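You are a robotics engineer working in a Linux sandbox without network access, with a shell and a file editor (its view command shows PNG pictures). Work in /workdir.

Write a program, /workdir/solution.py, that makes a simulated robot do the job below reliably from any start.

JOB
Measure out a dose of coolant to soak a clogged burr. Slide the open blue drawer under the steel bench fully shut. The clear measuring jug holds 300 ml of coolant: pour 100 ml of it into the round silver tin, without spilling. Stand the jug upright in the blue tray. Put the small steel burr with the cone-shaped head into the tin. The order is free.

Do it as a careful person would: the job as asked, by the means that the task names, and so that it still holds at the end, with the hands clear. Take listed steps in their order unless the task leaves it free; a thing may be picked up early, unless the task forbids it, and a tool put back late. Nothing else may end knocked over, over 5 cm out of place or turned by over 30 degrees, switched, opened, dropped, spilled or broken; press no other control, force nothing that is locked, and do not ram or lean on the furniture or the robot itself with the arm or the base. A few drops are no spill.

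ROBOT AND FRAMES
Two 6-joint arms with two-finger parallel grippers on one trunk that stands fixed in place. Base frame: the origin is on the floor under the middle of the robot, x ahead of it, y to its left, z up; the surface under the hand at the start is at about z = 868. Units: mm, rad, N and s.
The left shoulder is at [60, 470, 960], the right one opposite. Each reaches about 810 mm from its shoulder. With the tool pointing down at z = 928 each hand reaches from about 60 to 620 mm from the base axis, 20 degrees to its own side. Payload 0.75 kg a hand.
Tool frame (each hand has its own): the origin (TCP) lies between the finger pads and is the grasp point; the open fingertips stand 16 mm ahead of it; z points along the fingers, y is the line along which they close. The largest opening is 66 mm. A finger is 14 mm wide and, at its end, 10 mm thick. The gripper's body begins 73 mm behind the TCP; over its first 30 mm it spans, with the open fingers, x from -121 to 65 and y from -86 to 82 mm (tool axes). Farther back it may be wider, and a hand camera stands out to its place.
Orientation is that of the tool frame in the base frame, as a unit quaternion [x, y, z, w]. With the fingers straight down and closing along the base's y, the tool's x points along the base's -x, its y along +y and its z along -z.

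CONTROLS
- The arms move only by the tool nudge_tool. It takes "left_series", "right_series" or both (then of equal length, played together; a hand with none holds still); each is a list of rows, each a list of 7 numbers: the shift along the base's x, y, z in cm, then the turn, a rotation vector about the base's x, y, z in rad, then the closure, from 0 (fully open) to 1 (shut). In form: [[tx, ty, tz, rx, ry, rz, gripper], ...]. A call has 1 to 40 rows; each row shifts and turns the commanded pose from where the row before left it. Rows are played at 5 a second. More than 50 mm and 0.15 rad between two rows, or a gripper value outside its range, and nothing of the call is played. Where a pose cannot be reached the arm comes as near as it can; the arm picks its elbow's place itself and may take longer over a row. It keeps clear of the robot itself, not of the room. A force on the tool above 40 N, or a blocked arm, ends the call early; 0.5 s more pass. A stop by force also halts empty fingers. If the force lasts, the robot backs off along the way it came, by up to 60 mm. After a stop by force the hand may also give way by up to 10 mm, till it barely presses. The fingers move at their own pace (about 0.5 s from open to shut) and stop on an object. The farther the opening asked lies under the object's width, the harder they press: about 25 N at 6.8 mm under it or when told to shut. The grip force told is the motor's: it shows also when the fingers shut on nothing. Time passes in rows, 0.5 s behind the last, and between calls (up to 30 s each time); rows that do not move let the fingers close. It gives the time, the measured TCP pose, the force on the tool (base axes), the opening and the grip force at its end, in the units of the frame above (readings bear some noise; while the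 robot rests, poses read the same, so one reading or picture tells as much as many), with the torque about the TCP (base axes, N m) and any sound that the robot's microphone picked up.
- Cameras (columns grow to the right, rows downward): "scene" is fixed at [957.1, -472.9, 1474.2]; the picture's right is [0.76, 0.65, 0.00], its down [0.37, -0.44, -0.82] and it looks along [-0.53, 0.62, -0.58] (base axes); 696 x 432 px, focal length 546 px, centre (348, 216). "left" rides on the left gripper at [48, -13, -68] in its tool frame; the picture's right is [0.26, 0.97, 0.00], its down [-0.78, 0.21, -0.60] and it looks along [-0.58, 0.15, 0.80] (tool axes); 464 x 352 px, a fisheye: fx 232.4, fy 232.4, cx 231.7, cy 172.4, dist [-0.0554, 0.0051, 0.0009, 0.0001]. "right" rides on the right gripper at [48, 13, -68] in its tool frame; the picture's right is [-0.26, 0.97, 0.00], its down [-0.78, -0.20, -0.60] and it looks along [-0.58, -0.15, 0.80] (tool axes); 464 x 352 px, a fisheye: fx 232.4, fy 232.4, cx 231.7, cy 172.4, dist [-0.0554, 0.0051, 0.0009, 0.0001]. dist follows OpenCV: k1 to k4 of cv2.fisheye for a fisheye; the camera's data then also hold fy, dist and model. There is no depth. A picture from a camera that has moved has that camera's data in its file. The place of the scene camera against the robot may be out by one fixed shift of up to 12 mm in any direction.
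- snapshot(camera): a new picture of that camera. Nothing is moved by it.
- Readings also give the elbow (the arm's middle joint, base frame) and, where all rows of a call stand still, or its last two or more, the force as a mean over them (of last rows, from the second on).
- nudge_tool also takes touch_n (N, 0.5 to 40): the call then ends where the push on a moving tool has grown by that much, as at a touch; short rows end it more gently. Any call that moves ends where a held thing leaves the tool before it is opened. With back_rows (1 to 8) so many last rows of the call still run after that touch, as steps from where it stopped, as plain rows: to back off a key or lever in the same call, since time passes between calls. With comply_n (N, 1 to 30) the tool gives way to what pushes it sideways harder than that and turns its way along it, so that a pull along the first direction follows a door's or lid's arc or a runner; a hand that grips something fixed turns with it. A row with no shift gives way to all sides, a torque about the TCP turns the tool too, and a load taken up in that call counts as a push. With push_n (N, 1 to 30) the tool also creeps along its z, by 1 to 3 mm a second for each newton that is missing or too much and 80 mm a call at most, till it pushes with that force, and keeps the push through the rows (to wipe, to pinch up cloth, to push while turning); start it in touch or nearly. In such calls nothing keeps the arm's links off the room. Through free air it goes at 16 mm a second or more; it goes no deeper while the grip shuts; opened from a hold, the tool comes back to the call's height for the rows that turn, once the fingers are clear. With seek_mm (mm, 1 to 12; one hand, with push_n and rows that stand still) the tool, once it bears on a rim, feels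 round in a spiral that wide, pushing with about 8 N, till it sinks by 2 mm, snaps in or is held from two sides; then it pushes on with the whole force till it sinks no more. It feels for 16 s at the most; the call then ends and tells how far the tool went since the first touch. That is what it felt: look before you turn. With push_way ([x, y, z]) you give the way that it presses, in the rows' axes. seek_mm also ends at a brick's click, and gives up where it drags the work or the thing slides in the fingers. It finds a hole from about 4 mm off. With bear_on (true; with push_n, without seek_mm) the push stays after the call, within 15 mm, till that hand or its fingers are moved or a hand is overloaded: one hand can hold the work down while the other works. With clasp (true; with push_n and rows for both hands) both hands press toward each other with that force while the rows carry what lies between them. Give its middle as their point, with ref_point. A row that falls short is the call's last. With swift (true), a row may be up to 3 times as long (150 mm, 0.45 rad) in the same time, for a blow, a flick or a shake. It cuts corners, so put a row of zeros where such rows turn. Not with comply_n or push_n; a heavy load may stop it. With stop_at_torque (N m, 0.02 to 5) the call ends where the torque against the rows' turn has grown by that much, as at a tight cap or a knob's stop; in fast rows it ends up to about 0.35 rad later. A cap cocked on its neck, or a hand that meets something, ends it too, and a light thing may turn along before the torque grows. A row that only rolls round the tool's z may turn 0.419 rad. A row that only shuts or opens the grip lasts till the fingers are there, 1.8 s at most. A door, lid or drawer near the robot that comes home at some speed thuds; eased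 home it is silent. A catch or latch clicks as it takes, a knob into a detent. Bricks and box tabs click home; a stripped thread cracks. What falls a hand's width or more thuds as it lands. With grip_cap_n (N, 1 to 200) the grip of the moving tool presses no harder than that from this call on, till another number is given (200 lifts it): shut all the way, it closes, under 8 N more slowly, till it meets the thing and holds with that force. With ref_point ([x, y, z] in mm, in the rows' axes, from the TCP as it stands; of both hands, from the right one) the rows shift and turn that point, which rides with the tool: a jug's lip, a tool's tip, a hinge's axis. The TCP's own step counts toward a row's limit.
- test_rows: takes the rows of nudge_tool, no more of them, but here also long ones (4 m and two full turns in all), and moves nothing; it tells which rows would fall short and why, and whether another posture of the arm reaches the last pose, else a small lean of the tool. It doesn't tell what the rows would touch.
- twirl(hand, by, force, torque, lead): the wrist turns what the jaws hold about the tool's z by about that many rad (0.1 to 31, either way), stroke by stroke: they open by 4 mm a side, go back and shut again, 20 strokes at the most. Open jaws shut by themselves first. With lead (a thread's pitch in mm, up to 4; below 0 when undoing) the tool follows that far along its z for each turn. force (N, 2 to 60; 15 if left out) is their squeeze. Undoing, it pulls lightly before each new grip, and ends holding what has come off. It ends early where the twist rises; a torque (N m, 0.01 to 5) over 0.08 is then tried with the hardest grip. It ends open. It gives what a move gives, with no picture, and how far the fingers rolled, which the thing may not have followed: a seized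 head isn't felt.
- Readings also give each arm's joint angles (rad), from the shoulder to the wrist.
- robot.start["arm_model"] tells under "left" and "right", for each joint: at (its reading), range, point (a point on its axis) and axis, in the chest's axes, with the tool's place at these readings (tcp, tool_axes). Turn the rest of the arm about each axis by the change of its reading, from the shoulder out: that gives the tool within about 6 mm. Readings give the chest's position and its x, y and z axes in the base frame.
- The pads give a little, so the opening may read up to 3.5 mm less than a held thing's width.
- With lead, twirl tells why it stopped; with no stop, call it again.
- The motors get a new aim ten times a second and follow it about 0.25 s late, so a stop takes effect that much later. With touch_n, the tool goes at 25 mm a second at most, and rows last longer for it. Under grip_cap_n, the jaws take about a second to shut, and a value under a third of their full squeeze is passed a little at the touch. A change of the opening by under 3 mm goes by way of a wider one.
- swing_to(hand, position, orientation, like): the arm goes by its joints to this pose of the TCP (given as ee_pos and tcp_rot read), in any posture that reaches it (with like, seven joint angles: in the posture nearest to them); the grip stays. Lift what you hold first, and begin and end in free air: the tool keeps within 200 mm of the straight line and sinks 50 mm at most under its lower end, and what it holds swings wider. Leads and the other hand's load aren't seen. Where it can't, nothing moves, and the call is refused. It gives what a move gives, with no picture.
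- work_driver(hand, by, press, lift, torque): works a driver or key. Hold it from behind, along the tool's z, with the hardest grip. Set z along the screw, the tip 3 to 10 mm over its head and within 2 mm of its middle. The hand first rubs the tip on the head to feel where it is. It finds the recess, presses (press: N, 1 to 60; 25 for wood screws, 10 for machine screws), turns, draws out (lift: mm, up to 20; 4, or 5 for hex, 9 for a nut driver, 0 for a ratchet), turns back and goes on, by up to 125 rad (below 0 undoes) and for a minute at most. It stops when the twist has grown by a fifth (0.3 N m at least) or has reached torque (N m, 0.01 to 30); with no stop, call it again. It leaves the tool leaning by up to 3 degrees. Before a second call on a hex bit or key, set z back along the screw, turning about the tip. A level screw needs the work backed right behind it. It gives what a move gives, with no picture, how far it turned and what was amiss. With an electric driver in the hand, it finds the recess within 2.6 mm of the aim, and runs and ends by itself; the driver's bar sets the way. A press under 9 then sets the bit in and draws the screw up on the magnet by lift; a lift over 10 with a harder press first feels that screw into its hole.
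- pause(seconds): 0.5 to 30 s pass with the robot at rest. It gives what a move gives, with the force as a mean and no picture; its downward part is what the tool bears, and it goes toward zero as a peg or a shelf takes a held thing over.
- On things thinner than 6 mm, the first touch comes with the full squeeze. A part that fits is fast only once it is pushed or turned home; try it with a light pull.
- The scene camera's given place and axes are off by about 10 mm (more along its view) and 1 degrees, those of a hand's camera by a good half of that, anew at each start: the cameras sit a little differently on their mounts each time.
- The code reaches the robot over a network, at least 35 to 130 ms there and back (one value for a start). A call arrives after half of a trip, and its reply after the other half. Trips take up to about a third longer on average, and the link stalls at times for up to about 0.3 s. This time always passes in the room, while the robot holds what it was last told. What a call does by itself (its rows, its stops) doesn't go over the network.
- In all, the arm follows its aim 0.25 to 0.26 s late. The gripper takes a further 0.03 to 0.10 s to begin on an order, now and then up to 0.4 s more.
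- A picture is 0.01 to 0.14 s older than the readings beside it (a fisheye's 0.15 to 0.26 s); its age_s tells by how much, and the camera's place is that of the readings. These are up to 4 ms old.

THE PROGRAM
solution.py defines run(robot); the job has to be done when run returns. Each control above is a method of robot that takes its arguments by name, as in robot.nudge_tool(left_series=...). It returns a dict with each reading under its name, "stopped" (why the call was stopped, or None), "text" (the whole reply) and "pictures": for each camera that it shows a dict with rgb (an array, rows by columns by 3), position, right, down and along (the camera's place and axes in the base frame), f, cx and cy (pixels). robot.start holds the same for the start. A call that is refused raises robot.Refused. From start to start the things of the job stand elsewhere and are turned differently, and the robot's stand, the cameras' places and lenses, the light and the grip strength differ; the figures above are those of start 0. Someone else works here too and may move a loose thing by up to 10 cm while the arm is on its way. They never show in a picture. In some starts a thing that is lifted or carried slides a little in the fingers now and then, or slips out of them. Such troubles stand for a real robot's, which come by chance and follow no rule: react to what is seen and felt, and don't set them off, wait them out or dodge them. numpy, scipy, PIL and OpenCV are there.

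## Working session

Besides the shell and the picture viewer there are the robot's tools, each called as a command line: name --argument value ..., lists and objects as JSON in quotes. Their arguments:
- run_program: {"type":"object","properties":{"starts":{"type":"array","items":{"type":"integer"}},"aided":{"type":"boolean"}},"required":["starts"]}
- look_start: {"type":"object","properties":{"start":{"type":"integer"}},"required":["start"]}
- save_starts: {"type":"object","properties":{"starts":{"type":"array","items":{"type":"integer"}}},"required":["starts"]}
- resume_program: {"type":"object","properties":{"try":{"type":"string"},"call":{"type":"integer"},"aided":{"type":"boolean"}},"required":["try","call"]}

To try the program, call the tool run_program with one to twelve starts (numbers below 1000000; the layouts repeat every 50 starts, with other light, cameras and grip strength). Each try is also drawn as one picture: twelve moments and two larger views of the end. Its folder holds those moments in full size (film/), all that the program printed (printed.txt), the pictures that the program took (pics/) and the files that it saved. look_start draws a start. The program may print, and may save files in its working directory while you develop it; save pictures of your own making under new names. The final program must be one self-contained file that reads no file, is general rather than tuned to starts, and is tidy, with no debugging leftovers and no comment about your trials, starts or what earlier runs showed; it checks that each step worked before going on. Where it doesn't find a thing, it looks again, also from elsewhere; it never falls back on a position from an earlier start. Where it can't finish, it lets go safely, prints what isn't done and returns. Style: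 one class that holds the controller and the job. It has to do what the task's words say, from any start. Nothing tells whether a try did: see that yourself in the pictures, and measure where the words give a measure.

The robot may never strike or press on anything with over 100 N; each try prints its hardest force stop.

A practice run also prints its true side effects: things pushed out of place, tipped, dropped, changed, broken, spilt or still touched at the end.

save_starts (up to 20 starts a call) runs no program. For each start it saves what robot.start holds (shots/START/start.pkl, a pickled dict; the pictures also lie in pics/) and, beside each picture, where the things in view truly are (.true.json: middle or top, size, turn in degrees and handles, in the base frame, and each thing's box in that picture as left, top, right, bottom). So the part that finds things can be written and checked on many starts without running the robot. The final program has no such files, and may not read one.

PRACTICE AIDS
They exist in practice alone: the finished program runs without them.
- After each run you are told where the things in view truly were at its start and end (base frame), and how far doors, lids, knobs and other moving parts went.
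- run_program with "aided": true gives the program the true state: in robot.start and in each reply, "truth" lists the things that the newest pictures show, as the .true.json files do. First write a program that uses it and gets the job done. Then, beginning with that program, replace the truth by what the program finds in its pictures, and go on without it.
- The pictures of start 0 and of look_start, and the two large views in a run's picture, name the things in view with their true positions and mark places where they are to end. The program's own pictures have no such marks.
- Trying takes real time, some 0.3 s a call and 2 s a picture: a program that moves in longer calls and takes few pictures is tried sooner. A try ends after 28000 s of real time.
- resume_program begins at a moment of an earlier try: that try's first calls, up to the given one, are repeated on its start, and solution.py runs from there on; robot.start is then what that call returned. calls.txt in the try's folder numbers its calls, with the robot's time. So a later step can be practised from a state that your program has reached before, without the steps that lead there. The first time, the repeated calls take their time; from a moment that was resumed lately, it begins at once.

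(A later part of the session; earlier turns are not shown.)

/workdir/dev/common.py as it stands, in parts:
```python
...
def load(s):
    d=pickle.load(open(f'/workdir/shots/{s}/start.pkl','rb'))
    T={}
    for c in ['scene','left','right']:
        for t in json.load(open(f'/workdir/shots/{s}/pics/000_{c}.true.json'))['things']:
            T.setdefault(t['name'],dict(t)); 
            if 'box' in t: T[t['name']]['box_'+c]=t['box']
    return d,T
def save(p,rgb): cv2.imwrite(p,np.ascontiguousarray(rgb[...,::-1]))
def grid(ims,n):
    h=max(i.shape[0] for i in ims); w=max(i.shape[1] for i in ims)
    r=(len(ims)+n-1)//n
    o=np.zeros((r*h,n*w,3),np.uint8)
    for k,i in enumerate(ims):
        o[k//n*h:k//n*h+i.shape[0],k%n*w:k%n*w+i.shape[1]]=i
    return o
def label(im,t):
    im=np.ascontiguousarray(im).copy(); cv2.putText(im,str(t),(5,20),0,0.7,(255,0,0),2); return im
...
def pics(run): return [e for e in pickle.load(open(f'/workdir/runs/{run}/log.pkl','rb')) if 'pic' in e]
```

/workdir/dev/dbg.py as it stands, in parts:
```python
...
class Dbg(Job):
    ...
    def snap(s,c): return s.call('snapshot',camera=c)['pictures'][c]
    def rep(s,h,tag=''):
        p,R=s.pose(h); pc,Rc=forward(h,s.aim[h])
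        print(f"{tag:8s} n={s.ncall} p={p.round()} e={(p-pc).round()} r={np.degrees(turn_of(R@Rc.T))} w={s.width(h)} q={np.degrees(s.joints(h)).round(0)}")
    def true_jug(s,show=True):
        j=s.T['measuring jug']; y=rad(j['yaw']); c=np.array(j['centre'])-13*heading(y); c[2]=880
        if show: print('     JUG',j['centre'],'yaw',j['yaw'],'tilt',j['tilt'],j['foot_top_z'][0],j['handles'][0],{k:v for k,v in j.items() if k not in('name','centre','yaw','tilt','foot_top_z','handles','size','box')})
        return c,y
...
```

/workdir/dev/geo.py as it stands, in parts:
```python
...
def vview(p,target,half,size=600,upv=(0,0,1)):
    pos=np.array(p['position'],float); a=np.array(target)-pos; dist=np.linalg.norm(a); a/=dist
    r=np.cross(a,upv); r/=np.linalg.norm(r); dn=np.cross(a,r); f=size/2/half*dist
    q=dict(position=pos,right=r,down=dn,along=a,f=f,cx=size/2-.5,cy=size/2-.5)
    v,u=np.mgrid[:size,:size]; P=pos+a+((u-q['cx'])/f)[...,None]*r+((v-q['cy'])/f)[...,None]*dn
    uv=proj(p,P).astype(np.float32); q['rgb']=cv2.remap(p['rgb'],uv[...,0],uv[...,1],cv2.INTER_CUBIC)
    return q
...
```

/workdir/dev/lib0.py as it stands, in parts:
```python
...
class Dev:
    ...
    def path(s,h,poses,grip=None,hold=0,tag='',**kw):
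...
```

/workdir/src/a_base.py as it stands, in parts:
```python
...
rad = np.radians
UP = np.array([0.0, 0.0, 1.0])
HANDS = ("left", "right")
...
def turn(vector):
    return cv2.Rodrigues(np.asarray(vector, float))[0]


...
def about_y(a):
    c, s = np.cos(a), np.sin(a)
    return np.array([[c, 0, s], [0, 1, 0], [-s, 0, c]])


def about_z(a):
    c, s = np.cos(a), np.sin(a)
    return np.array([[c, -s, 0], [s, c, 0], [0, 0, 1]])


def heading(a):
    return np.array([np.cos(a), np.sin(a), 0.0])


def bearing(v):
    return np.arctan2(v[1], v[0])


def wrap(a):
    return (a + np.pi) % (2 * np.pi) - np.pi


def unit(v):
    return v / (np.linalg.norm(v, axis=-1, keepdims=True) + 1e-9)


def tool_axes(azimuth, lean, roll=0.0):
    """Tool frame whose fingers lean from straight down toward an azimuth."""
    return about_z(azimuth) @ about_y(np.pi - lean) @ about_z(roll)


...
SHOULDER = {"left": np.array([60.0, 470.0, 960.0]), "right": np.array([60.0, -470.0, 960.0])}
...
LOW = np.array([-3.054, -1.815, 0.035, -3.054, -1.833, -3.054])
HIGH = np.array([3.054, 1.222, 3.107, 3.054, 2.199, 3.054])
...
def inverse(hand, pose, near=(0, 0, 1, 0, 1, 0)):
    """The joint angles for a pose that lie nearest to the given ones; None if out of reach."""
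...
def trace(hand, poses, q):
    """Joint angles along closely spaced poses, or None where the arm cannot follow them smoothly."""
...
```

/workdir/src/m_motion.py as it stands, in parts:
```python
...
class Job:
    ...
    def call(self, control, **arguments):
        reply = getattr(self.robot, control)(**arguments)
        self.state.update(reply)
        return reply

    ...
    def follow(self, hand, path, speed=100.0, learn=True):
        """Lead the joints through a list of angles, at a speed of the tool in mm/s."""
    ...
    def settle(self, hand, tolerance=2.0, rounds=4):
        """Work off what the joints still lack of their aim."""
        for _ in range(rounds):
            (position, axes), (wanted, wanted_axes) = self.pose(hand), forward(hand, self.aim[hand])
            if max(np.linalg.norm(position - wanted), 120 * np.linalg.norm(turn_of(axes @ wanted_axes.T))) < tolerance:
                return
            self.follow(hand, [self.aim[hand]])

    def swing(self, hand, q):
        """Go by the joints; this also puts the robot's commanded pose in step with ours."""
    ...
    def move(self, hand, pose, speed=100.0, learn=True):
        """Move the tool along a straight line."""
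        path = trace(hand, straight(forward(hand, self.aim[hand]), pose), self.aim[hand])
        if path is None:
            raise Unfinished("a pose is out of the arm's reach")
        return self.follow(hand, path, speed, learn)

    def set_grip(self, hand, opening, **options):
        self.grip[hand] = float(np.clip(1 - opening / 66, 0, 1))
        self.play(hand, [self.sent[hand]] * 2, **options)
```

```bash
cd /workdir && cat dev/common.py dev/geo.py; ls runs/010_start7 runs/010_start7/film; cat runs/010_start7/printed.txt | cut -c1-250 | head -80
```

```text
import pickle, json, numpy as np, cv2
def load(s):
    d=pickle.load(open(f'/workdir/shots/{s}/start.pkl','rb'))
    T={}
    for c in ['scene','left','right']:
        for t in json.load(open(f'/workdir/shots/{s}/pics/000_{c}.true.json'))['things']:
            T.setdefault(t['name'],dict(t)); 
            if 'box' in t: T[t['name']]['box_'+c]=t['box']
    return d,T
def save(p,rgb): cv2.imwrite(p,np.ascontiguousarray(rgb[...,::-1]))
def grid(ims,n):
    h=max(i.shape[0] for i in ims); w=max(i.shape[1] for i in ims)
    r=(len(ims)+n-1)//n
    o=np.zeros((r*h,n*w,3),np.uint8)
    for k,i in enumerate(ims):
        o[k//n*h:k//n*h+i.shape[0],k%n*w:k%n*w+i.shape[1]]=i
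    return o
def label(im,t):
    im=np.ascontiguousarray(im).copy(); cv2.putText(im,str(t),(5,20),0,0.7,(255,0,0),2); return im
def proj(p,P):
    P=np.asarray(P,float); R=np.array([p['right'],p['down'],p['along']],float)
    c=(P-np.asarray(p['position']))@R.T
    if p.get('model')=='fisheye':
        r=np.hypot(c[...,0],c[...,1])+1e-9; th=np.arctan2(r,c[...,2]); k=p['dist']
        td=th*(1+k[0]*th**2+k[1]*th**4+k[2]*th**6+k[3]*th**8)
        return np.stack([p['f']*td*c[...,0]/r+p['cx'],p['fy']*td*c[...,1]/r+p['cy']],-1)
    return np.stack([p['f']*c[...,0]/c[...,2]+p['cx'],p['f']*c[...,1]/c[...,2]+p['cy']],-1)
def circ(c,r,z,n=72):
    a=np.linspace(0,2*np.pi,n+1); return np.stack([c[0]+r*np.cos(a),c[1]+r*np.sin(a),np.full(n+1,z)],-1)
def draw(im,uv,s,col=(255,0,0),dots=False):
    q=np.round(((uv+0.5)*s-0.5)*8).astype(np.int32)
    if dots:
        for a in q: cv2.circle(im,(int(a[0]),int(a[1])),8,col,-1,cv2.LINE_AA,3)
    else: cv2.polylines(im,[q],False,col,1,cv2.LINE_AA,3)
def up(im,s): return cv2.resize(im,None,fx=s,fy=s,interpolation=cv2.INTER_CUBIC)
def rect(c,yaw,a,b,z,n=20):
    y=np.radians(yaw); u=np.array([np.cos(y),np.sin(y)]); v=np.array([-u[1],u[0]])
    C=[np.array(c[:2])+i*a*u+j*b*v for i,j in [(1,1),(-1,1),(-1,-1),(1,-1),(1,1)]]
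    P=np.concatenate([np.linspace(C[i],C[i+1],n) for i in range(4)])
    return np.c_[P,np.full(len(P),z)]
def overlay(p,T,s):
    im=up(p['rgb'],s)
    t=T['offcut tin']['centre']; draw(im,proj(p,circ(t,44,930)),s)
    r=T['raw tray']; draw(im,proj(p,rect(r['top'],r['yaw'],200,125,920)),s,(255,255,0))
    j=T['measuring jug']; y=np.radians(j['yaw']); u=np.array([np.cos(y),np.sin(y),0])
    c=np.array(j['centre'])-13*u
    draw(im,proj(p,circ(c,60,1025)),s); draw(im,proj(p,circ(c,48,880)),s)
    h=np.array(j['handles'][0]); draw(im,proj(p,np.array([h-[0,0,40],h+[0,0,50]])),s)
    b=np.array(T['cone burr']['centre']); draw(im,proj(p,np.array([b-[25,0,0],b+[25,0,0]])),s)
    return im
def pics(run): return [e for e in pickle.load(open(f'/workdir/runs/{run}/log.pkl','rb')) if 'pic' in e]
import sys; sys.path.insert(0,'dev')
from common import *
from scipy.optimize import least_squares
from scipy.spatial.transform import Rotation as Rot
from scipy.ndimage import map_coordinates, gaussian_filter
# undistorted virtual view of a region, for reading shapes by eye
def vview(p,target,half,size=600,upv=(0,0,1)):
    pos=np.array(p['position'],float); a=np.array(target)-pos; dist=np.linalg.norm(a); a/=dist
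    r=np.cross(a,upv); r/=np.linalg.norm(r); dn=np.cross(a,r); f=size/2/half*dist
    q=dict(position=pos,right=r,down=dn,along=a,f=f,cx=size/2-.5,cy=size/2-.5)
    v,u=np.mgrid[:size,:size]; P=pos+a+((u-q['cx'])/f)[...,None]*r+((v-q['cy'])/f)[...,None]*dn
    uv=proj(p,P).astype(np.float32); q['rgb']=cv2.remap(p['rgb'],uv[...,0],uv[...,1],cv2.INTER_CUBIC)
    return q
def stretch(im,lo=1,hi=99):
    a,b=np.percentile(im,[lo,hi]); return np.clip((im.astype(float)-a)/(b-a)*255,0,255).astype(np.uint8)
runs/010_start7:
calls.txt
film
film.png
log.pkl
mlog.pkl
pics
printed.txt
solution.py

runs/010_start7/film:
00_0s.png
01_13s.png
02_18s.png
03_24s.png
04_33s.png
05_47s.png
06_59s.png
07_66s.png
08_77s.png
09_84s.png
10_101s.png
11_104s.png
     JUG [564.0, -36.0, 952.0] yaw -167.0 tilt 0 880.0 [486.0, -55.0, 960.0] {}
pre      n=7 p=[ 614.  -80. 1056.] e=[ 1. -1. -1.] r=[ 0.1  0.1 -0.2] w=66.1 q=[ 40.  43.  36. -18.  58.  25.]
in       n=9 p=[ 614.  -80. 1004.] e=[ 0. -1.  2.] r=[-0.2 -0.6  0.1] w=66.1 q=[ 40.  41.  50. -22.  47.  30.]
in       n=9 p=[ 614.  -80. 1004.] e=[ 0. -1.  2.] r=[-0.2 -0.6  0.1] w=66.1 q=[ 40.  41.  50. -22.  47.  30.]
shut     n=11 p=[ 612.  -78. 1004.] e=[-2.  1.  2.] r=[ 0.3 -0.4 -0. ] w=15.3 q=[ 40.  41.  51. -22.  46.  31.]
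     JUG [565.0, -40.0, 953.0] yaw -168.0 tilt 0 880.0 [487.0, -56.0, 960.0] {}
lift     n=13 p=[ 614.  -76. 1055.] e=[1. 3. 8.] r=[ 1.6 -0.8  0.1] w=9.4 q=[ 40.  42.  39. -18.  55.  26.]
lift     n=14 p=[ 614.  -79. 1046.] e=[-0. -1. -1.] r=[-0.4  0.3 -0.3] w=8.8 q=[ 40.  43.  39. -19.  57.  26.]
     JUG [584.0, -40.0, 979.0] yaw -179.0 tilt 13 885.0 [504.0, -41.0, 973.0] {}
pour (np.float64(12.011205968270616), -40) final yaw 153.0
STOPPED 17 nudge_tool stopped in row 10 (right hand): the force on the tool passed its limit at 40 N (the readings are from after the stop); the commanded pose is now the measured one
56deg    n=19 p=[ 592.  -91. 1046.] e=[ 0.  2. -0.] r=[ 0.4 -0.3  0. ] w=8.7 q=[ 40.  42.  36. -17.  67.  27.]
view left 320 (np.float64(39.3129798326003), 90) [46. 28. 68. 50. 47. 28.]
     JUG [557.0, -51.0, 983.0] yaw 178.0 tilt 11 897.0 [476.0, -47.0, 986.0] {}
62       n=27 p=[ 426. -253. 1021.] e=[-4.  1. -2.] r=[0.3 1.8 0.1] w=5.3 q=[23. 19. 74. 16. 96. 48.]
     JUG [414.0, -177.0, 990.0] yaw 128.0 tilt 36 871.0 [377.0, -126.0, 1040.0] {}
66       n=30 p=[ 433. -254. 1020.] e=[1. 1. 4.] r=[ 0.3 -1.   0.2] w=5.3 q=[22. 20. 72. 17. 97. 46.]
     JUG [420.0, -178.0, 992.0] yaw 129.0 tilt 37 873.0 [383.0, -128.0, 1044.0] {}
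68       n=33 p=[ 434. -255. 1014.] e=[0. 0. 2.] r=[-0.  -0.1  0.1] w=5.3 q=[21. 22. 72. 19. 98. 46.]
     JUG [420.0, -178.0, 987.0] yaw 127.0 tilt 39 866.0 [385.0, -129.0, 1040.0] {}
70       n=36 p=[ 434. -256. 1008.] e=[-0.  0. -0.] r=[0.3 0.3 0.2] w=5.3 q=[21. 23. 71. 21. 99. 45.]
     JUG [420.0, -178.0, 983.0] yaw 127.0 tilt 42 862.0 [386.0, -130.0, 1039.0] {}
71       n=41 p=[ 435. -257. 1008.] e=[ 0. -1. -0.] r=[-0.3  0.1  0. ] w=5.3 q=[ 20.  24.  70.  21. 100.  46.]
     JUG [421.0, -180.0, 983.0] yaw 126.0 tilt 42 861.0 [388.0, -132.0, 1039.0] {}
72       n=44 p=[ 437. -257. 1008.] e=[ 1. -0. -0.] r=[-0.2 -0.2 -0.2] w=5.0 q=[ 20.  24.  70.  22. 101.  46.]
     JUG [423.0, -179.0, 983.0] yaw 126.0 tilt 42 861.0 [390.0, -131.0, 1038.0] {}
73       n=47 p=[ 437. -257. 1008.] e=[ 1. -0. -0.] r=[-0.2 -0.1 -0.2] w=4.9 q=[ 20.  25.  69.  22. 102.  46.]
     JUG [424.0, -180.0, 982.0] yaw 127.0 tilt 41 860.0 [390.0, -132.0, 1037.0] {}
74       n=50 p=[ 436. -257. 1008.] e=[-1.  0. -0.] r=[0.1 0.2 0.1] w=4.4 q=[ 19.  25.  69.  23. 103.  45.]
     JUG [426.0, -181.0, 978.0] yaw 129.0 tilt 37 860.0 [388.0, -131.0, 1030.0] {}
75       n=53 p=[ 438. -257. 1009.] e=[1. 0. 1.] r=[ 0.1 -0.2 -0.1] w=4.7 q=[ 19.  26.  68.  24. 103.  45.]
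     JUG [428.0, -181.0, 980.0] yaw 129.0 tilt 37 861.0 [390.0, -132.0, 1032.0] {}
76       n=58 p=[ 438. -259. 1010.] e=[ 0. -1.  1.] r=[ 0.2  0.2 -0.1] w=4.4 q=[ 19.  27.  67.  25. 105.  45.]
     JUG [429.0, -183.0, 980.0] yaw 129.0 tilt 36 862.0 [390.0, -133.0, 1031.0] {}
77       n=61 p=[ 439. -259. 1009.] e=[ 1. -1. -0.] r=[-0.  -0.1 -0.2] w=4.4 q=[ 18.  27.  67.  25. 105.  45.]
     JUG [430.0, -183.0, 979.0] yaw 129.0 tilt 36 861.0 [392.0, -134.0, 1031.0] {}
78       n=64 p=[ 439. -259. 1009.] e=[ 0. -1. -1.] r=[-0.2 -0.1  0.1] w=4.4 q=[ 18.  28.  66.  26. 106.  45.]
     JUG [429.0, -183.0, 979.0] yaw 129.0 tilt 36 861.0 [391.0, -134.0, 1030.0] {}
     JUG [627.0, -31.0, 952.0] yaw 161.0 tilt 0 880.0 [551.0, -5.0, 960.0] {}
```

View /workdir/runs/010_start7/film.png

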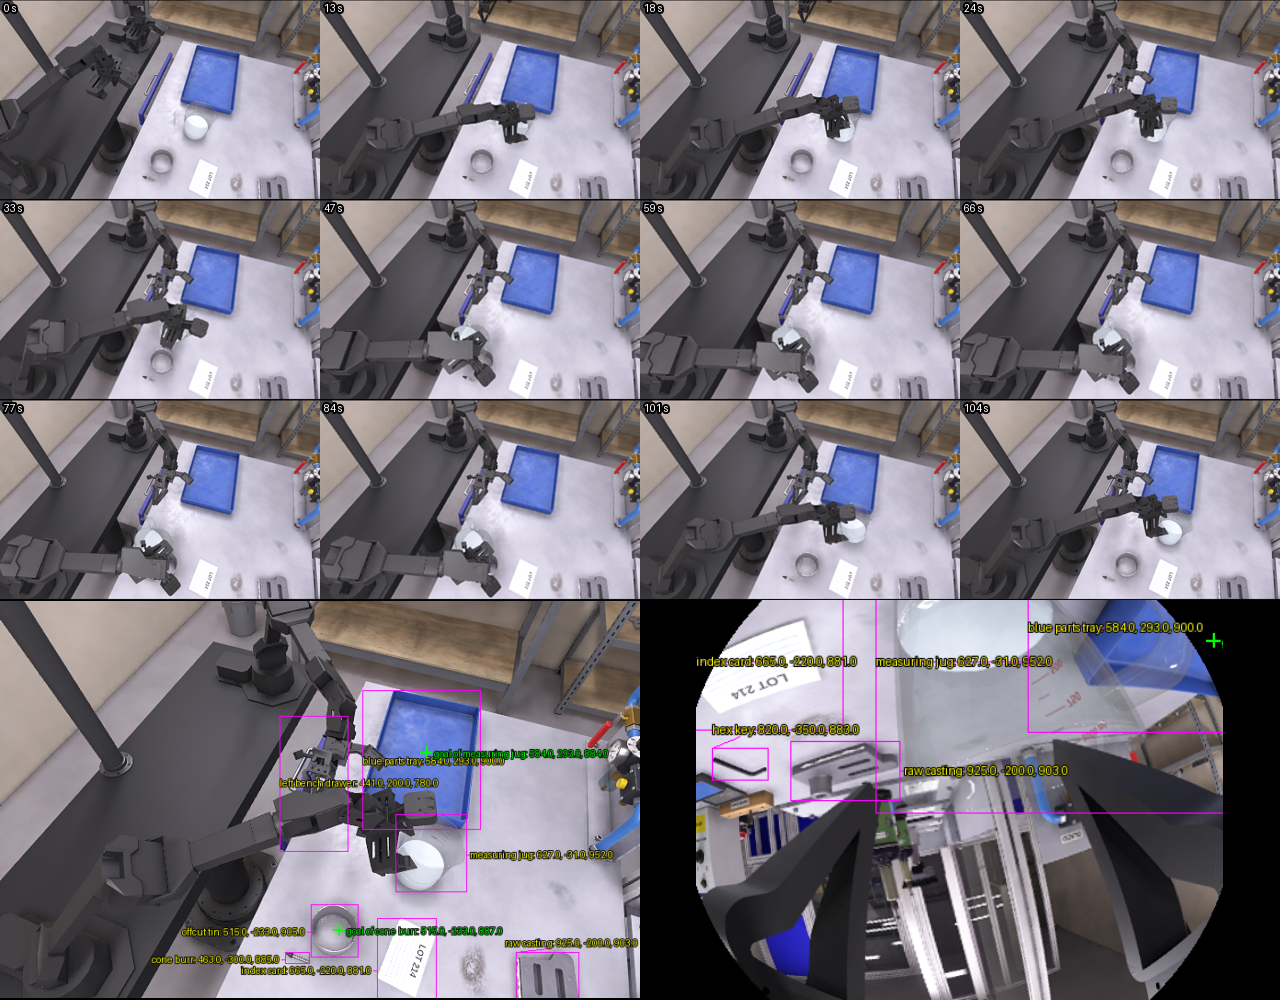

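```bash
cd /workdir && python -c "
import sys; sys.path.insert(0,'dev')
from common import *
L=pics('010_start7')
for i,e in enumerate(L): print(i,e['cam'],e['tag'],e['n'])
ims=[label(e['pic']['rgb'],f'{i} {e[\"cam\"]}') for i,e in enumerate(L) if e['cam']=='right']
save('dev/a.png',grid(ims,3))
"
```

```text
0 right  8
1 right  10
2 scene  12
3 scene  15
4 right  16
5 scene  21
6 left  22
7 right  23
8 left 62 28
9 left 66 31
10 left 68 34
11 left 70 37
12 scene 70 38
13 right 70 39
14 left 71 42
15 left 72 45
16 left 73 48
17 left 74 51
18 left 75 54
19 scene 75 55
20 right 75 56
21 left 76 59
22 left 77 62
23 left 78 65
24 left 78 67
25 scene 78 71
```

```bash
cd /workdir && cat > dev/r1.py <<'E'
import sys; sys.path.insert(0,'dev')
exec(open('src/a_base.py').read())
from common import load
LIP=np.array([-73,0,145.])
def jugR(yaw,tilt,roll=0): return about_z(yaw)@about_y(-tilt)@about_z(roll)
def hgrip(lean,tipr=49,tipz=55):
    R=tool_axes(np.pi,lean); return np.array([tipr,0,tipz])-16*R[:,2],R
def margin(Q): Q=np.array(Q); return min(np.degrees(np.minimum(Q-LOW,HIGH-Q)[:,[1,3,4,5]].min())-3,np.degrees(np.abs(Q[:,4]).min())-8,np.degrees(Q[:,2].min())-24)
S=SHOULDER['right']
for lean in (45,55,65):
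  pg,Rg=hgrip(rad(lean))
  for roll in (0,8,12,16,20,25):
    row=[]
    for rel in range(0,151,15):   # pour direction relative to arm azimuth (left positive)
        best=0
        for D in range(400,720,5):
            tin=S+D*heading(rad(25)); tin[2]=958
            yaw=rad(25+rel+180); ok=False
            for sg in (1,-1):
                Q=[]
                for t in (60,70,82):
                    R=jugR(yaw,rad(t),sg*rad(roll)); o=tin-R@LIP
                    Q.append(inverse('right',(o+R@pg,R@Rg)))
                if all(q is not None for q in Q) and margin(Q)>3: ok=True
            if ok: best=D
        row.append(best)
    print(lean,roll,row)
for s in range(40):
    d,T=load(s); j=T['measuring jug']; y=rad(j['yaw']); c=np.array(j['centre'])-13*heading(y); t=np.array(T['offcut tin']['centre']); b=np.array(T['cone burr']['centre'])
    r=T['raw tray']
    print(s,'jug',c[:2].round(),j['yaw'],'dR',round(np.linalg.norm((c-S)[:2])),'dL',round(np.linalg.norm((c-SHOULDER['left'])[:2])),'tin',t[:2],round(np.linalg.norm((t-S)[:2])),'burr',b[:2],'tray',r['top'][:2],r['yaw'],'jug-tin',round(np.linalg.norm((c-t)[:2])))
E
python dev/r1.py
```

```text
45 0 [0, 0, 0, 445, 500, 520, 530, 505, 490, 475, 460]
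45 8 [0, 0, 415, 495, 550, 560, 570, 545, 520, 500, 480]
45 12 [0, 0, 435, 520, 565, 580, 590, 565, 540, 510, 490]
45 16 [0, 0, 450, 540, 585, 600, 610, 585, 555, 525, 500]
45 20 [0, 0, 465, 565, 600, 620, 630, 605, 575, 540, 510]
45 25 [0, 0, 485, 585, 620, 645, 655, 630, 600, 560, 525]
55 0 [420, 435, 460, 495, 515, 520, 520, 490, 460, 440, 425]
55 8 [420, 455, 500, 540, 560, 560, 560, 525, 495, 465, 440]
55 12 [415, 465, 520, 565, 580, 585, 585, 550, 515, 480, 450]
55 16 [405, 470, 535, 585, 600, 605, 605, 570, 530, 495, 465]
55 20 [0, 475, 555, 600, 615, 630, 630, 595, 550, 510, 475]
55 25 [0, 480, 570, 620, 640, 655, 660, 620, 575, 530, 490]
65 0 [515, 520, 525, 530, 530, 520, 510, 470, 435, 410, 0]
65 8 [515, 540, 560, 575, 570, 565, 555, 510, 470, 435, 405]
65 12 [510, 545, 580, 590, 590, 590, 580, 530, 490, 450, 415]
65 16 [510, 555, 595, 605, 615, 610, 605, 555, 510, 465, 430]
65 20 [505, 560, 605, 625, 635, 635, 630, 580, 530, 480, 440]
65 25 [495, 570, 620, 645, 660, 665, 660, 610, 555, 500, 455]
0 jug [560.  27.] 180.0 dR 705 dL 668 tin [ 543. -155.] 577 burr [ 463. -300.] tray [655.0, 323.0] -15.0 jug-tin 183
1 jug [616. -96.] -2.0 dR 670 dL 793 tin [ 413. -264.] 409 burr [ 463. -350.] tray [519.0, 183.0] 161.0 jug-tin 264
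2 jug [415. -57.] 66.0 dR 545 dL 635 tin [ 530. -229.] 528 burr [ 463. -350.] tray [583.0, 321.0] -173.0 jug-tin 207
3 jug [ 646. -119.] 135.0 dR 683 dL 831 tin [ 552. -318.] 515 burr [ 513. -400.] tray [670.0, 243.0] 161.0 jug-tin 220
4 jug [595. -95.] 157.0 dR 653 dL 778 tin [ 519. -284.] 495 burr [ 463. -350.] tray [581.0, 272.0] 69.0 jug-tin 204
5 jug [534. -49.] -163.0 dR 634 dL 703 tin [ 467. -219.] 478 burr [ 513. -300.] tray [609.0, 274.0] -148.0 jug-tin 183
6 jug [651. -42.] -9.0 dR 730 dL 782 tin [ 503. -116.] 567 burr [ 513. -300.] tray [578.0, 370.0] 135.0 jug-tin 166
7 jug [577. -33.] -167.0 dR 677 dL 721 tin [ 492. -226.] 496 burr [ 463. -300.] tray [584.0, 293.0] -86.0 jug-tin 211
8 jug [526. -46.] -15.0 dR 631 dL 695 tin [ 539. -221.] 540 burr [ 513. -300.] tray [688.0, 347.0] -174.0 jug-tin 176
9 jug [658. -67.] 5.0 dR 721 dL 804 tin [ 598. -239.] 585 burr [ 513. -300.] tray [574.0, 250.0] 146.0 jug-tin 182
10 jug [609.   0.] 12.0 dR 723 dL 723 tin [433. -99.] 526 burr [ 463. -250.] tray [545.0, 379.0] 149.0 jug-tin 202
11 jug [585. -98.] 20.0 dR 643 dL 774 tin [ 545. -268.] 525 burr [ 513. -350.] tray [602.0, 330.0] 40.0 jug-tin 174
12 jug [528. -63.] 171.0 dR 620 dL 709 tin [ 541. -201.] 551 burr [ 463. -300.] tray [560.0, 219.0] -12.0 jug-tin 139
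13 jug [ 700. -115.] -5.0 dR 732 dL 867 tin [ 605. -274.] 579 burr [ 563. -350.] tray [784.0, 258.0] -145.0 jug-tin 185
14 jug [406. -88.] 77.0 dR 516 dL 656 tin [ 546. -328.] 506 burr [ 463. -400.] tray [517.0, 276.0] -5.0 jug-tin 278
15 jug [564. -85.] 168.0 dR 634 dL 749 tin [ 441. -243.] 443 burr [ 463. -350.] tray [572.0, 278.0] 57.0 jug-tin 200
16 jug [570. -42.] 19.0 dR 665 dL 723 tin [ 393. -131.] 475 burr [ 463. -300.] tray [573.0, 349.0] -93.0 jug-tin 198
17 jug [466. -24.] 115.0 dR 604 dL 640 tin [ 400. -194.] 438 burr [ 413. -300.] tray [456.0, 277.0] 168.0 jug-tin 183
18 jug [487.  38.] 161.0 dR 664 dL 608 tin [ 564. -368.] 514 burr [ 463. -350.] tray [561.0, 328.0] -10.0 jug-tin 413
19 jug [644. -17.] -90.0 dR 739 dL 760 tin [ 504. -113.] 570 burr [ 463. -300.] tray [564.0, 382.0] 34.0 jug-tin 170
20 jug [487. -47.] -97.0 dR 601 dL 670 tin [ 548. -224.] 546 burr [ 513. -300.] tray [655.0, 312.0] 95.0 jug-tin 187
21 jug [492.  -3.] 175.0 dR 636 dL 641 tin [ 408. -160.] 466 burr [ 463. -250.] tray [596.0, 258.0] 17.0 jug-tin 178
22 jug [545. -36.] 150.0 dR 651 dL 701 tin [ 490. -214.] 500 burr [ 513. -300.] tray [650.0, 316.0] 121.0 jug-tin 187
23 jug [437. -61.] 163.0 dR 557 dL 651 tin [ 545. -221.] 545 burr [ 463. -300.] tray [664.0, 325.0] -62.0 jug-tin 193
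24 jug [652. -42.] -85.0 dR 730 dL 783 tin [ 520. -220.] 524 burr [ 513. -300.] tray [718.0, 283.0] -93.0 jug-tin 221
25 jug [501. -65.] 155.0 dR 598 dL 694 tin [ 515. -230.] 514 burr [ 513. -300.] tray [566.0, 292.0] 130.0 jug-tin 165
26 jug [537. -54.] 99.0 dR 633 dL 708 tin [ 537. -210.] 543 burr [ 513. -300.] tray [676.0, 290.0] -96.0 jug-tin 156
27 jug [ 448. -121.] -2.0 dR 522 dL 707 tin [ 559. -391.] 505 burr [ 463. -400.] tray [589.0, 215.0] -70.0 jug-tin 292
28 jug [512. -65.] -176.0 dR 607 dL 700 tin [ 591. -222.] 586 burr [ 513. -300.] tray [605.0, 277.0] -118.0 jug-tin 176
29 jug [493. -51.] 89.0 dR 602 dL 677 tin [ 599. -228.] 591 burr [ 513. -300.] tray [575.0, 323.0] 112.0 jug-tin 206
30 jug [542. -55.] 136.0 dR 636 dL 713 tin [ 558. -230.] 553 burr [ 463. -300.] tray [561.0, 399.0] 155.0 jug-tin 176
31 jug [463. -32.] 22.0 dR 595 dL 644 tin [ 528. -203.] 539 burr [ 463. -300.] tray [660.0, 340.0] 81.0 jug-tin 183
32 jug [ 529. -113.] -175.0 dR 589 dL 748 tin [ 623. -293.] 590 burr [ 513. -300.] tray [578.0, 282.0] 27.0 jug-tin 203
33 jug [568. -75.] 177.0 dR 644 dL 745 tin [ 492. -211.] 504 burr [ 513. -300.] tray [619.0, 200.0] -12.0 jug-tin 156
34 jug [ 487. -153.] 9.0 dR 532 dL 755 tin [ 447. -307.] 420 burr [ 463. -400.] tray [643.0, 234.0] -5.0 jug-tin 159
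35 jug [ 541. -104.] -178.0 dR 605 dL 749 tin [ 510. -250.] 501 burr [ 463. -350.] tray [585.0, 252.0] -111.0 jug-tin 150
36 jug [704. -87.] 173.0 dR 749 dL 851 tin [ 519. -258.] 506 burr [ 513. -350.] tray [659.0, 286.0] -162.0 jug-tin 252
37 jug [593. -56.] 164.0 dR 676 dL 749 tin [ 475. -218.] 486 burr [ 463. -350.] tray [586.0, 260.0] -25.0 jug-tin 201
38 jug [471. -55.] 5.0 dR 584 dL 667 tin [ 560. -298.] 529 burr [ 463. -300.] tray [593.0, 285.0] 1.0 jug-tin 259
39 jug [448. -42.] 71.0 dR 577 dL 643 tin [ 569. -337.] 526 burr [ 463. -350.] tray [636.0, 256.0] -173.0 jug-tin 319
```

```bash
cd /workdir && cat > dev/p2.py <<'E'
LIP=np.array([-73,0,145.])
def jugR(yaw,tilt,roll=0): return about_z(yaw)@about_y(-tilt)@about_z(roll)
def hgrip(lean,tipr=49,tipz=55):
    R=tool_axes(np.pi,lean); return np.array([tipr,0,tipz])-16*R[:,2],R
JUGPTS=np.array([[r*np.cos(a),r*np.sin(a),z] for r,z in((49,0),(60,145)) for a in np.arange(0,6.28,.3927)]+[LIP,[92,0,25]])
def pour_path(c0,yaw0,tin,yaw1,roll,n=14):
    out=[]; lip0=c0+jugR(yaw0,0)@LIP; yaw0=yaw0-roll; yaw1=yaw0+wrap(yaw1-yaw0)
    u=heading(yaw1); mid=np.array([tin[0],tin[1],0])+u*25
    for t in np.linspace(0,1,n):
        R=jugR(yaw0+(yaw1-yaw0)*t,rad(45)*t,roll); lip=lip0+(mid-lip0)*t; o=lip-R@LIP
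        o[2]+=955-(o+JUGPTS@R.T)[:,2].min(); out.append((o,R))
    for th,back,z in [(54,15,1012),(60,5,992),(68,0,972),(75,0,965),(82,0,965)]:
        R=jugR(yaw1,rad(th),roll); out.append((np.array([tin[0],tin[1],z])+u*back-R@LIP,R))
    return out
def margin(Q): Q=np.array(Q); return min(np.degrees(np.minimum(Q-LOW,HIGH-Q)[:,[1,3,4,5]].min()),np.degrees(np.abs(Q[:,4]).min())-8,np.degrees(Q[:,2].min())-22)
CAMP={'left':np.array([48,-13,-68.]),'right':np.array([48,13,-68.])}
CAMR={'left':np.array([[.26,.97,0],[-.78,.21,-.6],[-.58,.15,.8]]),'right':np.array([[-.26,.97,0],[-.78,-.2,-.6],[-.58,-.15,.8]])}
for h in HANDS: u_,_,v_=np.linalg.svd(CAMR[h]); CAMR[h]=u_@v_
def view_pose(h,eye,target,roll,off=12):
    a=unit(target-eye); r=unit(np.cross(a,UP)); M=np.array([r,np.cross(a,r),a]).T@about_z(roll)@turn([-rad(off),0,0])
    R=M@CAMR[h]; return eye-R@CAMP[h],R
def best_view(h,target,az,elev,dmin):
    for dist in range(dmin,600,20):
        c=[]
        for roll in range(0,360,15):
            eye=target-heading(az)*dist*np.cos(elev)+UP*dist*np.sin(elev)
            q=inverse(h,view_pose(h,eye,target,rad(roll)))
            if q is not None and margin([q])>3: c.append((margin([q]),roll,q))
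        if c: b=max(c,key=lambda x:x[0]); print('view',h,dist,b[:2],np.degrees(b[2]).round()); return b[2]
def experiment(d):
    h='right'; lean,roll=GRIP; roll=rad(roll)
    d.swing('left',inverse('left',(np.array([300,350,1150.]),tool_axes(0,0))))
    c,y=d.true_jug(); tin=np.array(d.T['offcut tin']['centre'],float)
    pg,Rg=hgrip(rad(lean),46); G=(c+jugR(y,0)@pg,jugR(y,0)@Rg)
    pre=(G[0]-70*G[1][:,2],G[1])
    d.swing(h,inverse(h,(pre[0]+80*UP,G[1])))
    d.move(h,pre); d.settle(h); d.rep(h,'pre'); d.snap(h)
    d.move(h,G,40); d.settle(h); d.rep(h,'in'); d.snap(h); d.true_jug()
    d.set_grip(h,0); d.rep(h,'shut'); d.snap(h); d.true_jug()
    d.load[h]=(4,Rg.T@(np.array([0,0,35])-pg))
    d.move(h,(G[0]+70*UP,G[1]),40); d.rep(h,'lift'); d.settle(h,3); d.rep(h,'lift'); d.snap(h); d.true_jug()
    best=None; az=bearing(tin-SHOULDER[h])
    for rel in range(45,106,15):
      for r in (roll,-roll):
        y1=az+rad(rel+180); P=pour_path(c,y,tin,y1,r)[1:]; Q=trace(h,[(o+R@pg,R@Rg) for o,R in P],d.aim[h])
        if Q is not None and (best is None or margin(Q)>best[0]): best=(margin(Q),rel,r,y1,Q)
    print('pour',best[:4]); _,_,roll,y1,Q=best
    d.follow(h,Q[:-4],60); d.settle(h,3); d.rep(h,'54deg')
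    t=np.array([tin[0],tin[1],925]); d.swing('left',best_view('left',t,bearing(t-SHOULDER['left']),rad(36),280))
    d.snap('scene'); d.true_jug(); d.snap('left'); d.snap(h)
    for th in [60,64,66,68,70,71,72,73,74,75,76,77,78]:
        R=jugR(y1,rad(th),roll); o=np.array([tin[0],tin[1],np.interp(th,[60,68,75],[992,972,965])])-R@LIP
        d.tag=th; d.move(h,(o+R@pg,R@Rg),15); d.call('pause',seconds=2); d.rep(h,str(th)); d.snap('left'); d.true_jug()
        if th in(70,75): d.snap('scene'); d.snap(h)
    d.follow(h,Q[:-4][::-1],60); d.snap('left'); d.snap(h)
    d.move(h,(G[0]-3*UP,G[1]),30); d.load[h]=None; d.set_grip(h,66); d.move(h,pre,40); d.snap('scene'); d.snap(h); d.true_jug()
GRIP=(50,16)
E
cat src/a_base.py src/m_motion.py dev/dbg.py dev/p2.py > solution.py
```

```text
(no output)
```

run_program --starts '[7]' --aided true

```text
start 7: the program ran to its end; ended at 98 s after 71 calls; force stops 0; side effects: none; picture: runs/011_start7/film.png
truly, at the start (base frame, mm): left bench drawer middle [441.0, 200.0, 780.0], slid to 60.0 (shut 0.0, open 360.0); measuring jug middle [564.0, -36.0, 952.0], turned -167.0 degrees; offcut tin middle [492.0, -226.0, 905.0], turned -5.0 degrees; raw tray top [584.0, 293.0, 884.0], turned -86.0 degrees; cone burr middle [463.0, -300.0, 885.0], turned -90.0 degrees; hex key middle [390.0, 70.0, 751.0], turned -90.0 degrees; blue parts tray middle [584.0, 293.0, 900.0], turned -86.0 degrees
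truly, at the end (base frame, mm): left bench drawer middle [441.0, 200.0, 780.0], slid to 60.0 (shut 0.0, open 360.0); measuring jug middle [567.0, -96.0, 952.0], turned -141.0 degrees; offcut tin middle [492.0, -226.0, 905.0], turned -5.0 degrees; raw tray top [584.0, 293.0, 884.0], turned -86.0 degrees; cone burr middle [463.0, -300.0, 885.0], turned -90.0 degrees; index card middle [665.0, -220.0, 881.0], turned -96.0 degrees; plug gauge middle [670.0, -475.0, 887.0], turned -70.0 degrees; hex key middle [820.0, -350.0, 883.0], turned 10.0 degrees; blue parts tray middle [584.0, 293.0, 900.0], turned -86.0 degrees
truly, parts that move: left bench drawer slides from 0 (shut) to 360 (open) mm: 60 at the start, 60 to 60 on the way, 60 at the end; right bench drawer slides from 0 (shut) to 360 (open) mm: 0 at the start, 0 to 0 on the way, 0 at the end

68       n=30 p=[ 486. -353. 1060.] e=[-1. -1.  1.] r=[-0.2 -0.  -0.2] w=21.8 q=[ 25.   9.  81. -21.  81. -70.]
     JUG [494.0, -323.0, 1013.0] yaw -115.0 tilt 67 893.0 [477.0, -350.0, 1087.0] {}
70       n=33 p=[ 487. -348. 1064.] e=[1. 1. 2.] r=[ 0.2 -0.4  0.3] w=21.7 q=[ 26.  10.  81. -23.  82. -69.]
     JUG [495.0, -319.0, 1016.0] yaw -118.0 tilt 69 896.0 [477.0, -344.0, 1090.0] {}
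71       n=38 p=[ 486. -348. 1063.] e=[-0. -0.  1.] r=[ 0.  -0.  -0.3] w=21.7 q=[ 27.  10.  81. -24.  82. -68.]
     JUG [494.0, -320.0, 1015.0] yaw -119.0 tilt 70 896.0 [476.0, -343.0, 1090.0] {}
72       n=41 p=[ 486. -347. 1063.] e=[-0. -0.  0.] r=[ 0.1  0.2 -0.1] w=21.7 q=[ 27.  10.  80. -25.  83. -68.]
     JUG [494.0, -319.0, 1014.0] yaw -120.0 tilt 71 896.0 [475.0, -342.0, 1090.0] {}
73       n=44 p=[ 485. -344. 1065.] e=[-0.  1.  1.] r=[-0.1 -0.2 -0.2] w=21.7 q=[ 28.  10.  80. -27.  83. -67.]
     JUG [494.0, -317.0, 1016.0] yaw -122.0 tilt 72 898.0 [475.0, -338.0, 1091.0] {}
74       n=47 p=[ 486. -343. 1066.] e=[ 1. -0.  1.] r=[-0.1 -0.4 -0.5] w=21.7 q=[ 28.  10.  80. -28.  84. -66.]
     JUG [495.0, -318.0, 1016.0] yaw -125.0 tilt 73 899.0 [475.0, -338.0, 1092.0] {}
75       n=50 p=[ 485. -342. 1068.] e=[ 1. -0.  1.] r=[ 0.1 -0.4 -0.1] w=21.7 q=[ 29.  11.  80. -28.  84. -66.]
     JUG [494.0, -317.0, 1017.0] yaw -126.0 tilt 74 901.0 [474.0, -335.0, 1093.0] {}
76       n=55 p=[ 484. -338. 1066.] e=[-0.  1. -2.] r=[-0.   0.3  0.1] w=21.7 q=[ 30.  11.  79. -29.  85. -66.]
     JUG [492.0, -315.0, 1015.0] yaw -126.0 tilt 75 900.0 [473.0, -332.0, 1092.0] {}
77       n=58 p=[ 484. -337. 1071.] e=[1. 1. 1.] r=[-0.1  0.2 -0.1] w=21.7 q=[ 30.  12.  78. -30.  86. -66.]
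     JUG [493.0, -314.0, 1019.0] yaw -128.0 tilt 76 905.0 [474.0, -330.0, 1096.0] {}
78       n=61 p=[ 482. -336. 1070.] e=[-1.  0. -2.] r=[-0.2  0.  -0.2] w=21.7 q=[ 31.  12.  79. -31.  86. -65.]
     JUG [492.0, -314.0, 1018.0] yaw -131.0 tilt 78 905.0 [472.0, -328.0, 1095.0] {}
TEXT 64 ['right hand out of reach, approached as far as the arm can: row 22 (row 22: the arm would meet the other arm; short by 3.0 mm and 0.017 rad)']
TEXT 67 ['right hand out of reach, approached as far as the arm can: row 1 (row 1: the arm would meet the other arm; short by 16.0 mm and 0.017 rad)']
TEXT 69 ['right hand out of reach, approached as far as the arm can: row 1 (row 1: the arm would meet the other arm; short by 30.0 mm and 0.035 rad)']
     JUG [567.0, -96.0, 952.0] yaw -141.0 tilt 0 880.0 [504.0, -147.0, 960.0] {}
```

```bash
cd /workdir && head -30 runs/011_start7/printed.txt | cut -c1-200; python -c "
import sys; sys.path.insert(0,'dev')
from geo import *
L=pics('011_start7')
ims=[label(e['pic']['rgb'],f'{i} {e[\"cam\"]} {e[\"tag\"]}') for i,e in enumerate(L) if e['cam']=='right']
save('dev/a.png',grid(ims,3))
ims=[label(vview(e['pic'],[492,-236,935],95,310)['rgb'],f'{i} {e[\"tag\"]}') for i,e in enumerate(L) if e['cam']=='left']
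save('dev/b.png',grid(ims,4))
"
```

```text
     JUG [564.0, -36.0, 952.0] yaw -167.0 tilt 0 880.0 [486.0, -55.0, 960.0] {}
pre      n=4 p=[468. -57. 989.] e=[-0.  1. -1.] r=[ 0.  -0.   0.1] w=66.1 q=[ 56.  23.  85. -50.  43.  72.]
in       n=7 p=[519. -45. 945.] e=[-1.  1.  0.] r=[-0.1 -0.1  0.3] w=66.1 q=[ 52.  34.  76. -50.  38.  70.]
     JUG [564.0, -36.0, 952.0] yaw -167.0 tilt 0 880.0 [486.0, -55.0, 960.0] {}
shut     n=9 p=[520. -46. 945.] e=[ 0.  0. -0.] r=[-0.5 -0.1  0.2] w=22.6 q=[ 51.  34.  76. -50.  39.  69.]
     JUG [574.0, -38.0, 953.0] yaw -168.0 tilt 0 880.0 [495.0, -55.0, 960.0] {}
lift     n=11 p=[ 523.  -45. 1014.] e=[ 3.  1. -1.] r=[-0.  -0.3  0.2] w=21.8 q=[ 51.  31.  68. -41.  46.  58.]
lift     n=12 p=[ 520.  -48. 1015.] e=[ 0. -2. -0.] r=[ 0.  -0.1 -0.2] w=21.8 q=[ 51.  30.  69. -41.  46.  59.]
     JUG [573.0, -40.0, 1019.0] yaw -168.0 tilt 4 940.0 [495.0, -56.0, 1030.0] {}
pour (np.float64(32.62557101895544), 75, np.float64(-0.2792526803190927), np.float64(4.964735748498105))
54deg    n=15 p=[ 495. -383. 1069.] e=[-0.  1.  2.] r=[-0.1 -0.2  0.6] w=21.8 q=[ 14.   8.  79.  -5.  80. -81.]
view left 280 (np.float64(34.43267132816162), 270) [ 69.  36.  59. -49.  47. -60.]
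     JUG [501.0, -342.0, 1032.0] yaw -104.0 tilt 54 908.0 [488.0, -386.0, 1098.0] {}
60       n=21 p=[ 489. -364. 1061.] e=[-1. -1. -0.] r=[ 0.2 -0.1 -0.1] w=21.8 q=[ 19.   8.  81. -12.  79. -75.]
     JUG [496.0, -327.0, 1020.0] yaw -108.0 tilt 59 897.0 [480.0, -364.0, 1090.0] {}
64       n=24 p=[ 488. -358. 1064.] e=[-1. -0.  3.] r=[-0.2  0.  -0.4] w=21.8 q=[ 22.   9.  80. -17.  81. -72.]
     JUG [496.0, -325.0, 1019.0] yaw -111.0 tilt 64 898.0 [479.0, -357.0, 1092.0] {}
66       n=27 p=[ 488. -355. 1058.] e=[-0.  0. -2.] r=[-0.1 -0.1  0.1] w=21.8 q=[ 23.   9.  82. -19.  80. -71.]
     JUG [495.0, -323.0, 1012.0] yaw -113.0 tilt 65 891.0 [479.0, -353.0, 1085.0] {}
68       n=30 p=[ 486. -353. 1060.] e=[-1. -1.  1.] r=[-0.2 -0.  -0.2] w=21.8 q=[ 25.   9.  81. -21.  81. -70.]
     JUG [494.0, -323.0, 1013.0] yaw -115.0 tilt 67 893.0 [477.0, -350.0, 1087.0] {}
70       n=33 p=[ 487. -348. 1064.] e=[1. 1. 2.] r=[ 0.2 -0.4  0.3] w=21.7 q=[ 26.  10.  81. -23.  82. -69.]
     JUG [495.0, -319.0, 1016.0] yaw -118.0 tilt 69 896.0 [477.0, -344.0, 1090.0] {}
71       n=38 p=[ 486. -348. 1063.] e=[-0. -0.  1.] r=[ 0.  -0.  -0.3] w=21.7 q=[ 27.  10.  81. -24.  82. -68.]
     JUG [494.0, -320.0, 1015.0] yaw -119.0 tilt 70 896.0 [476.0, -343.0, 1090.0] {}
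72       n=41 p=[ 486. -347. 1063.] e=[-0. -0.  0.] r=[ 0.1  0.2 -0.1] w=21.7 q=[ 27.  10.  80. -25.  83. -68.]
     JUG [494.0, -319.0, 1014.0] yaw -120.0 tilt 71 896.0 [475.0, -342.0, 1090.0] {}
73       n=44 p=[ 485. -344. 1065.] e=[-0.  1.  1.] r=[-0.1 -0.2 -0.2] w=21.7 q=[ 28.  10.  80. -27.  83. -67.]
     JUG [494.0, -317.0, 1016.0] yaw -122.0 tilt 72 898.0 [475.0, -338.0, 1091.0] {}
74       n=47 p=[ 486. -343. 1066.] e=[ 1. -0.  1.] r=[-0.1 -0.4 -0.5] w=21.7 q=[ 28.  10.  80. -28.  84. -66.]
```

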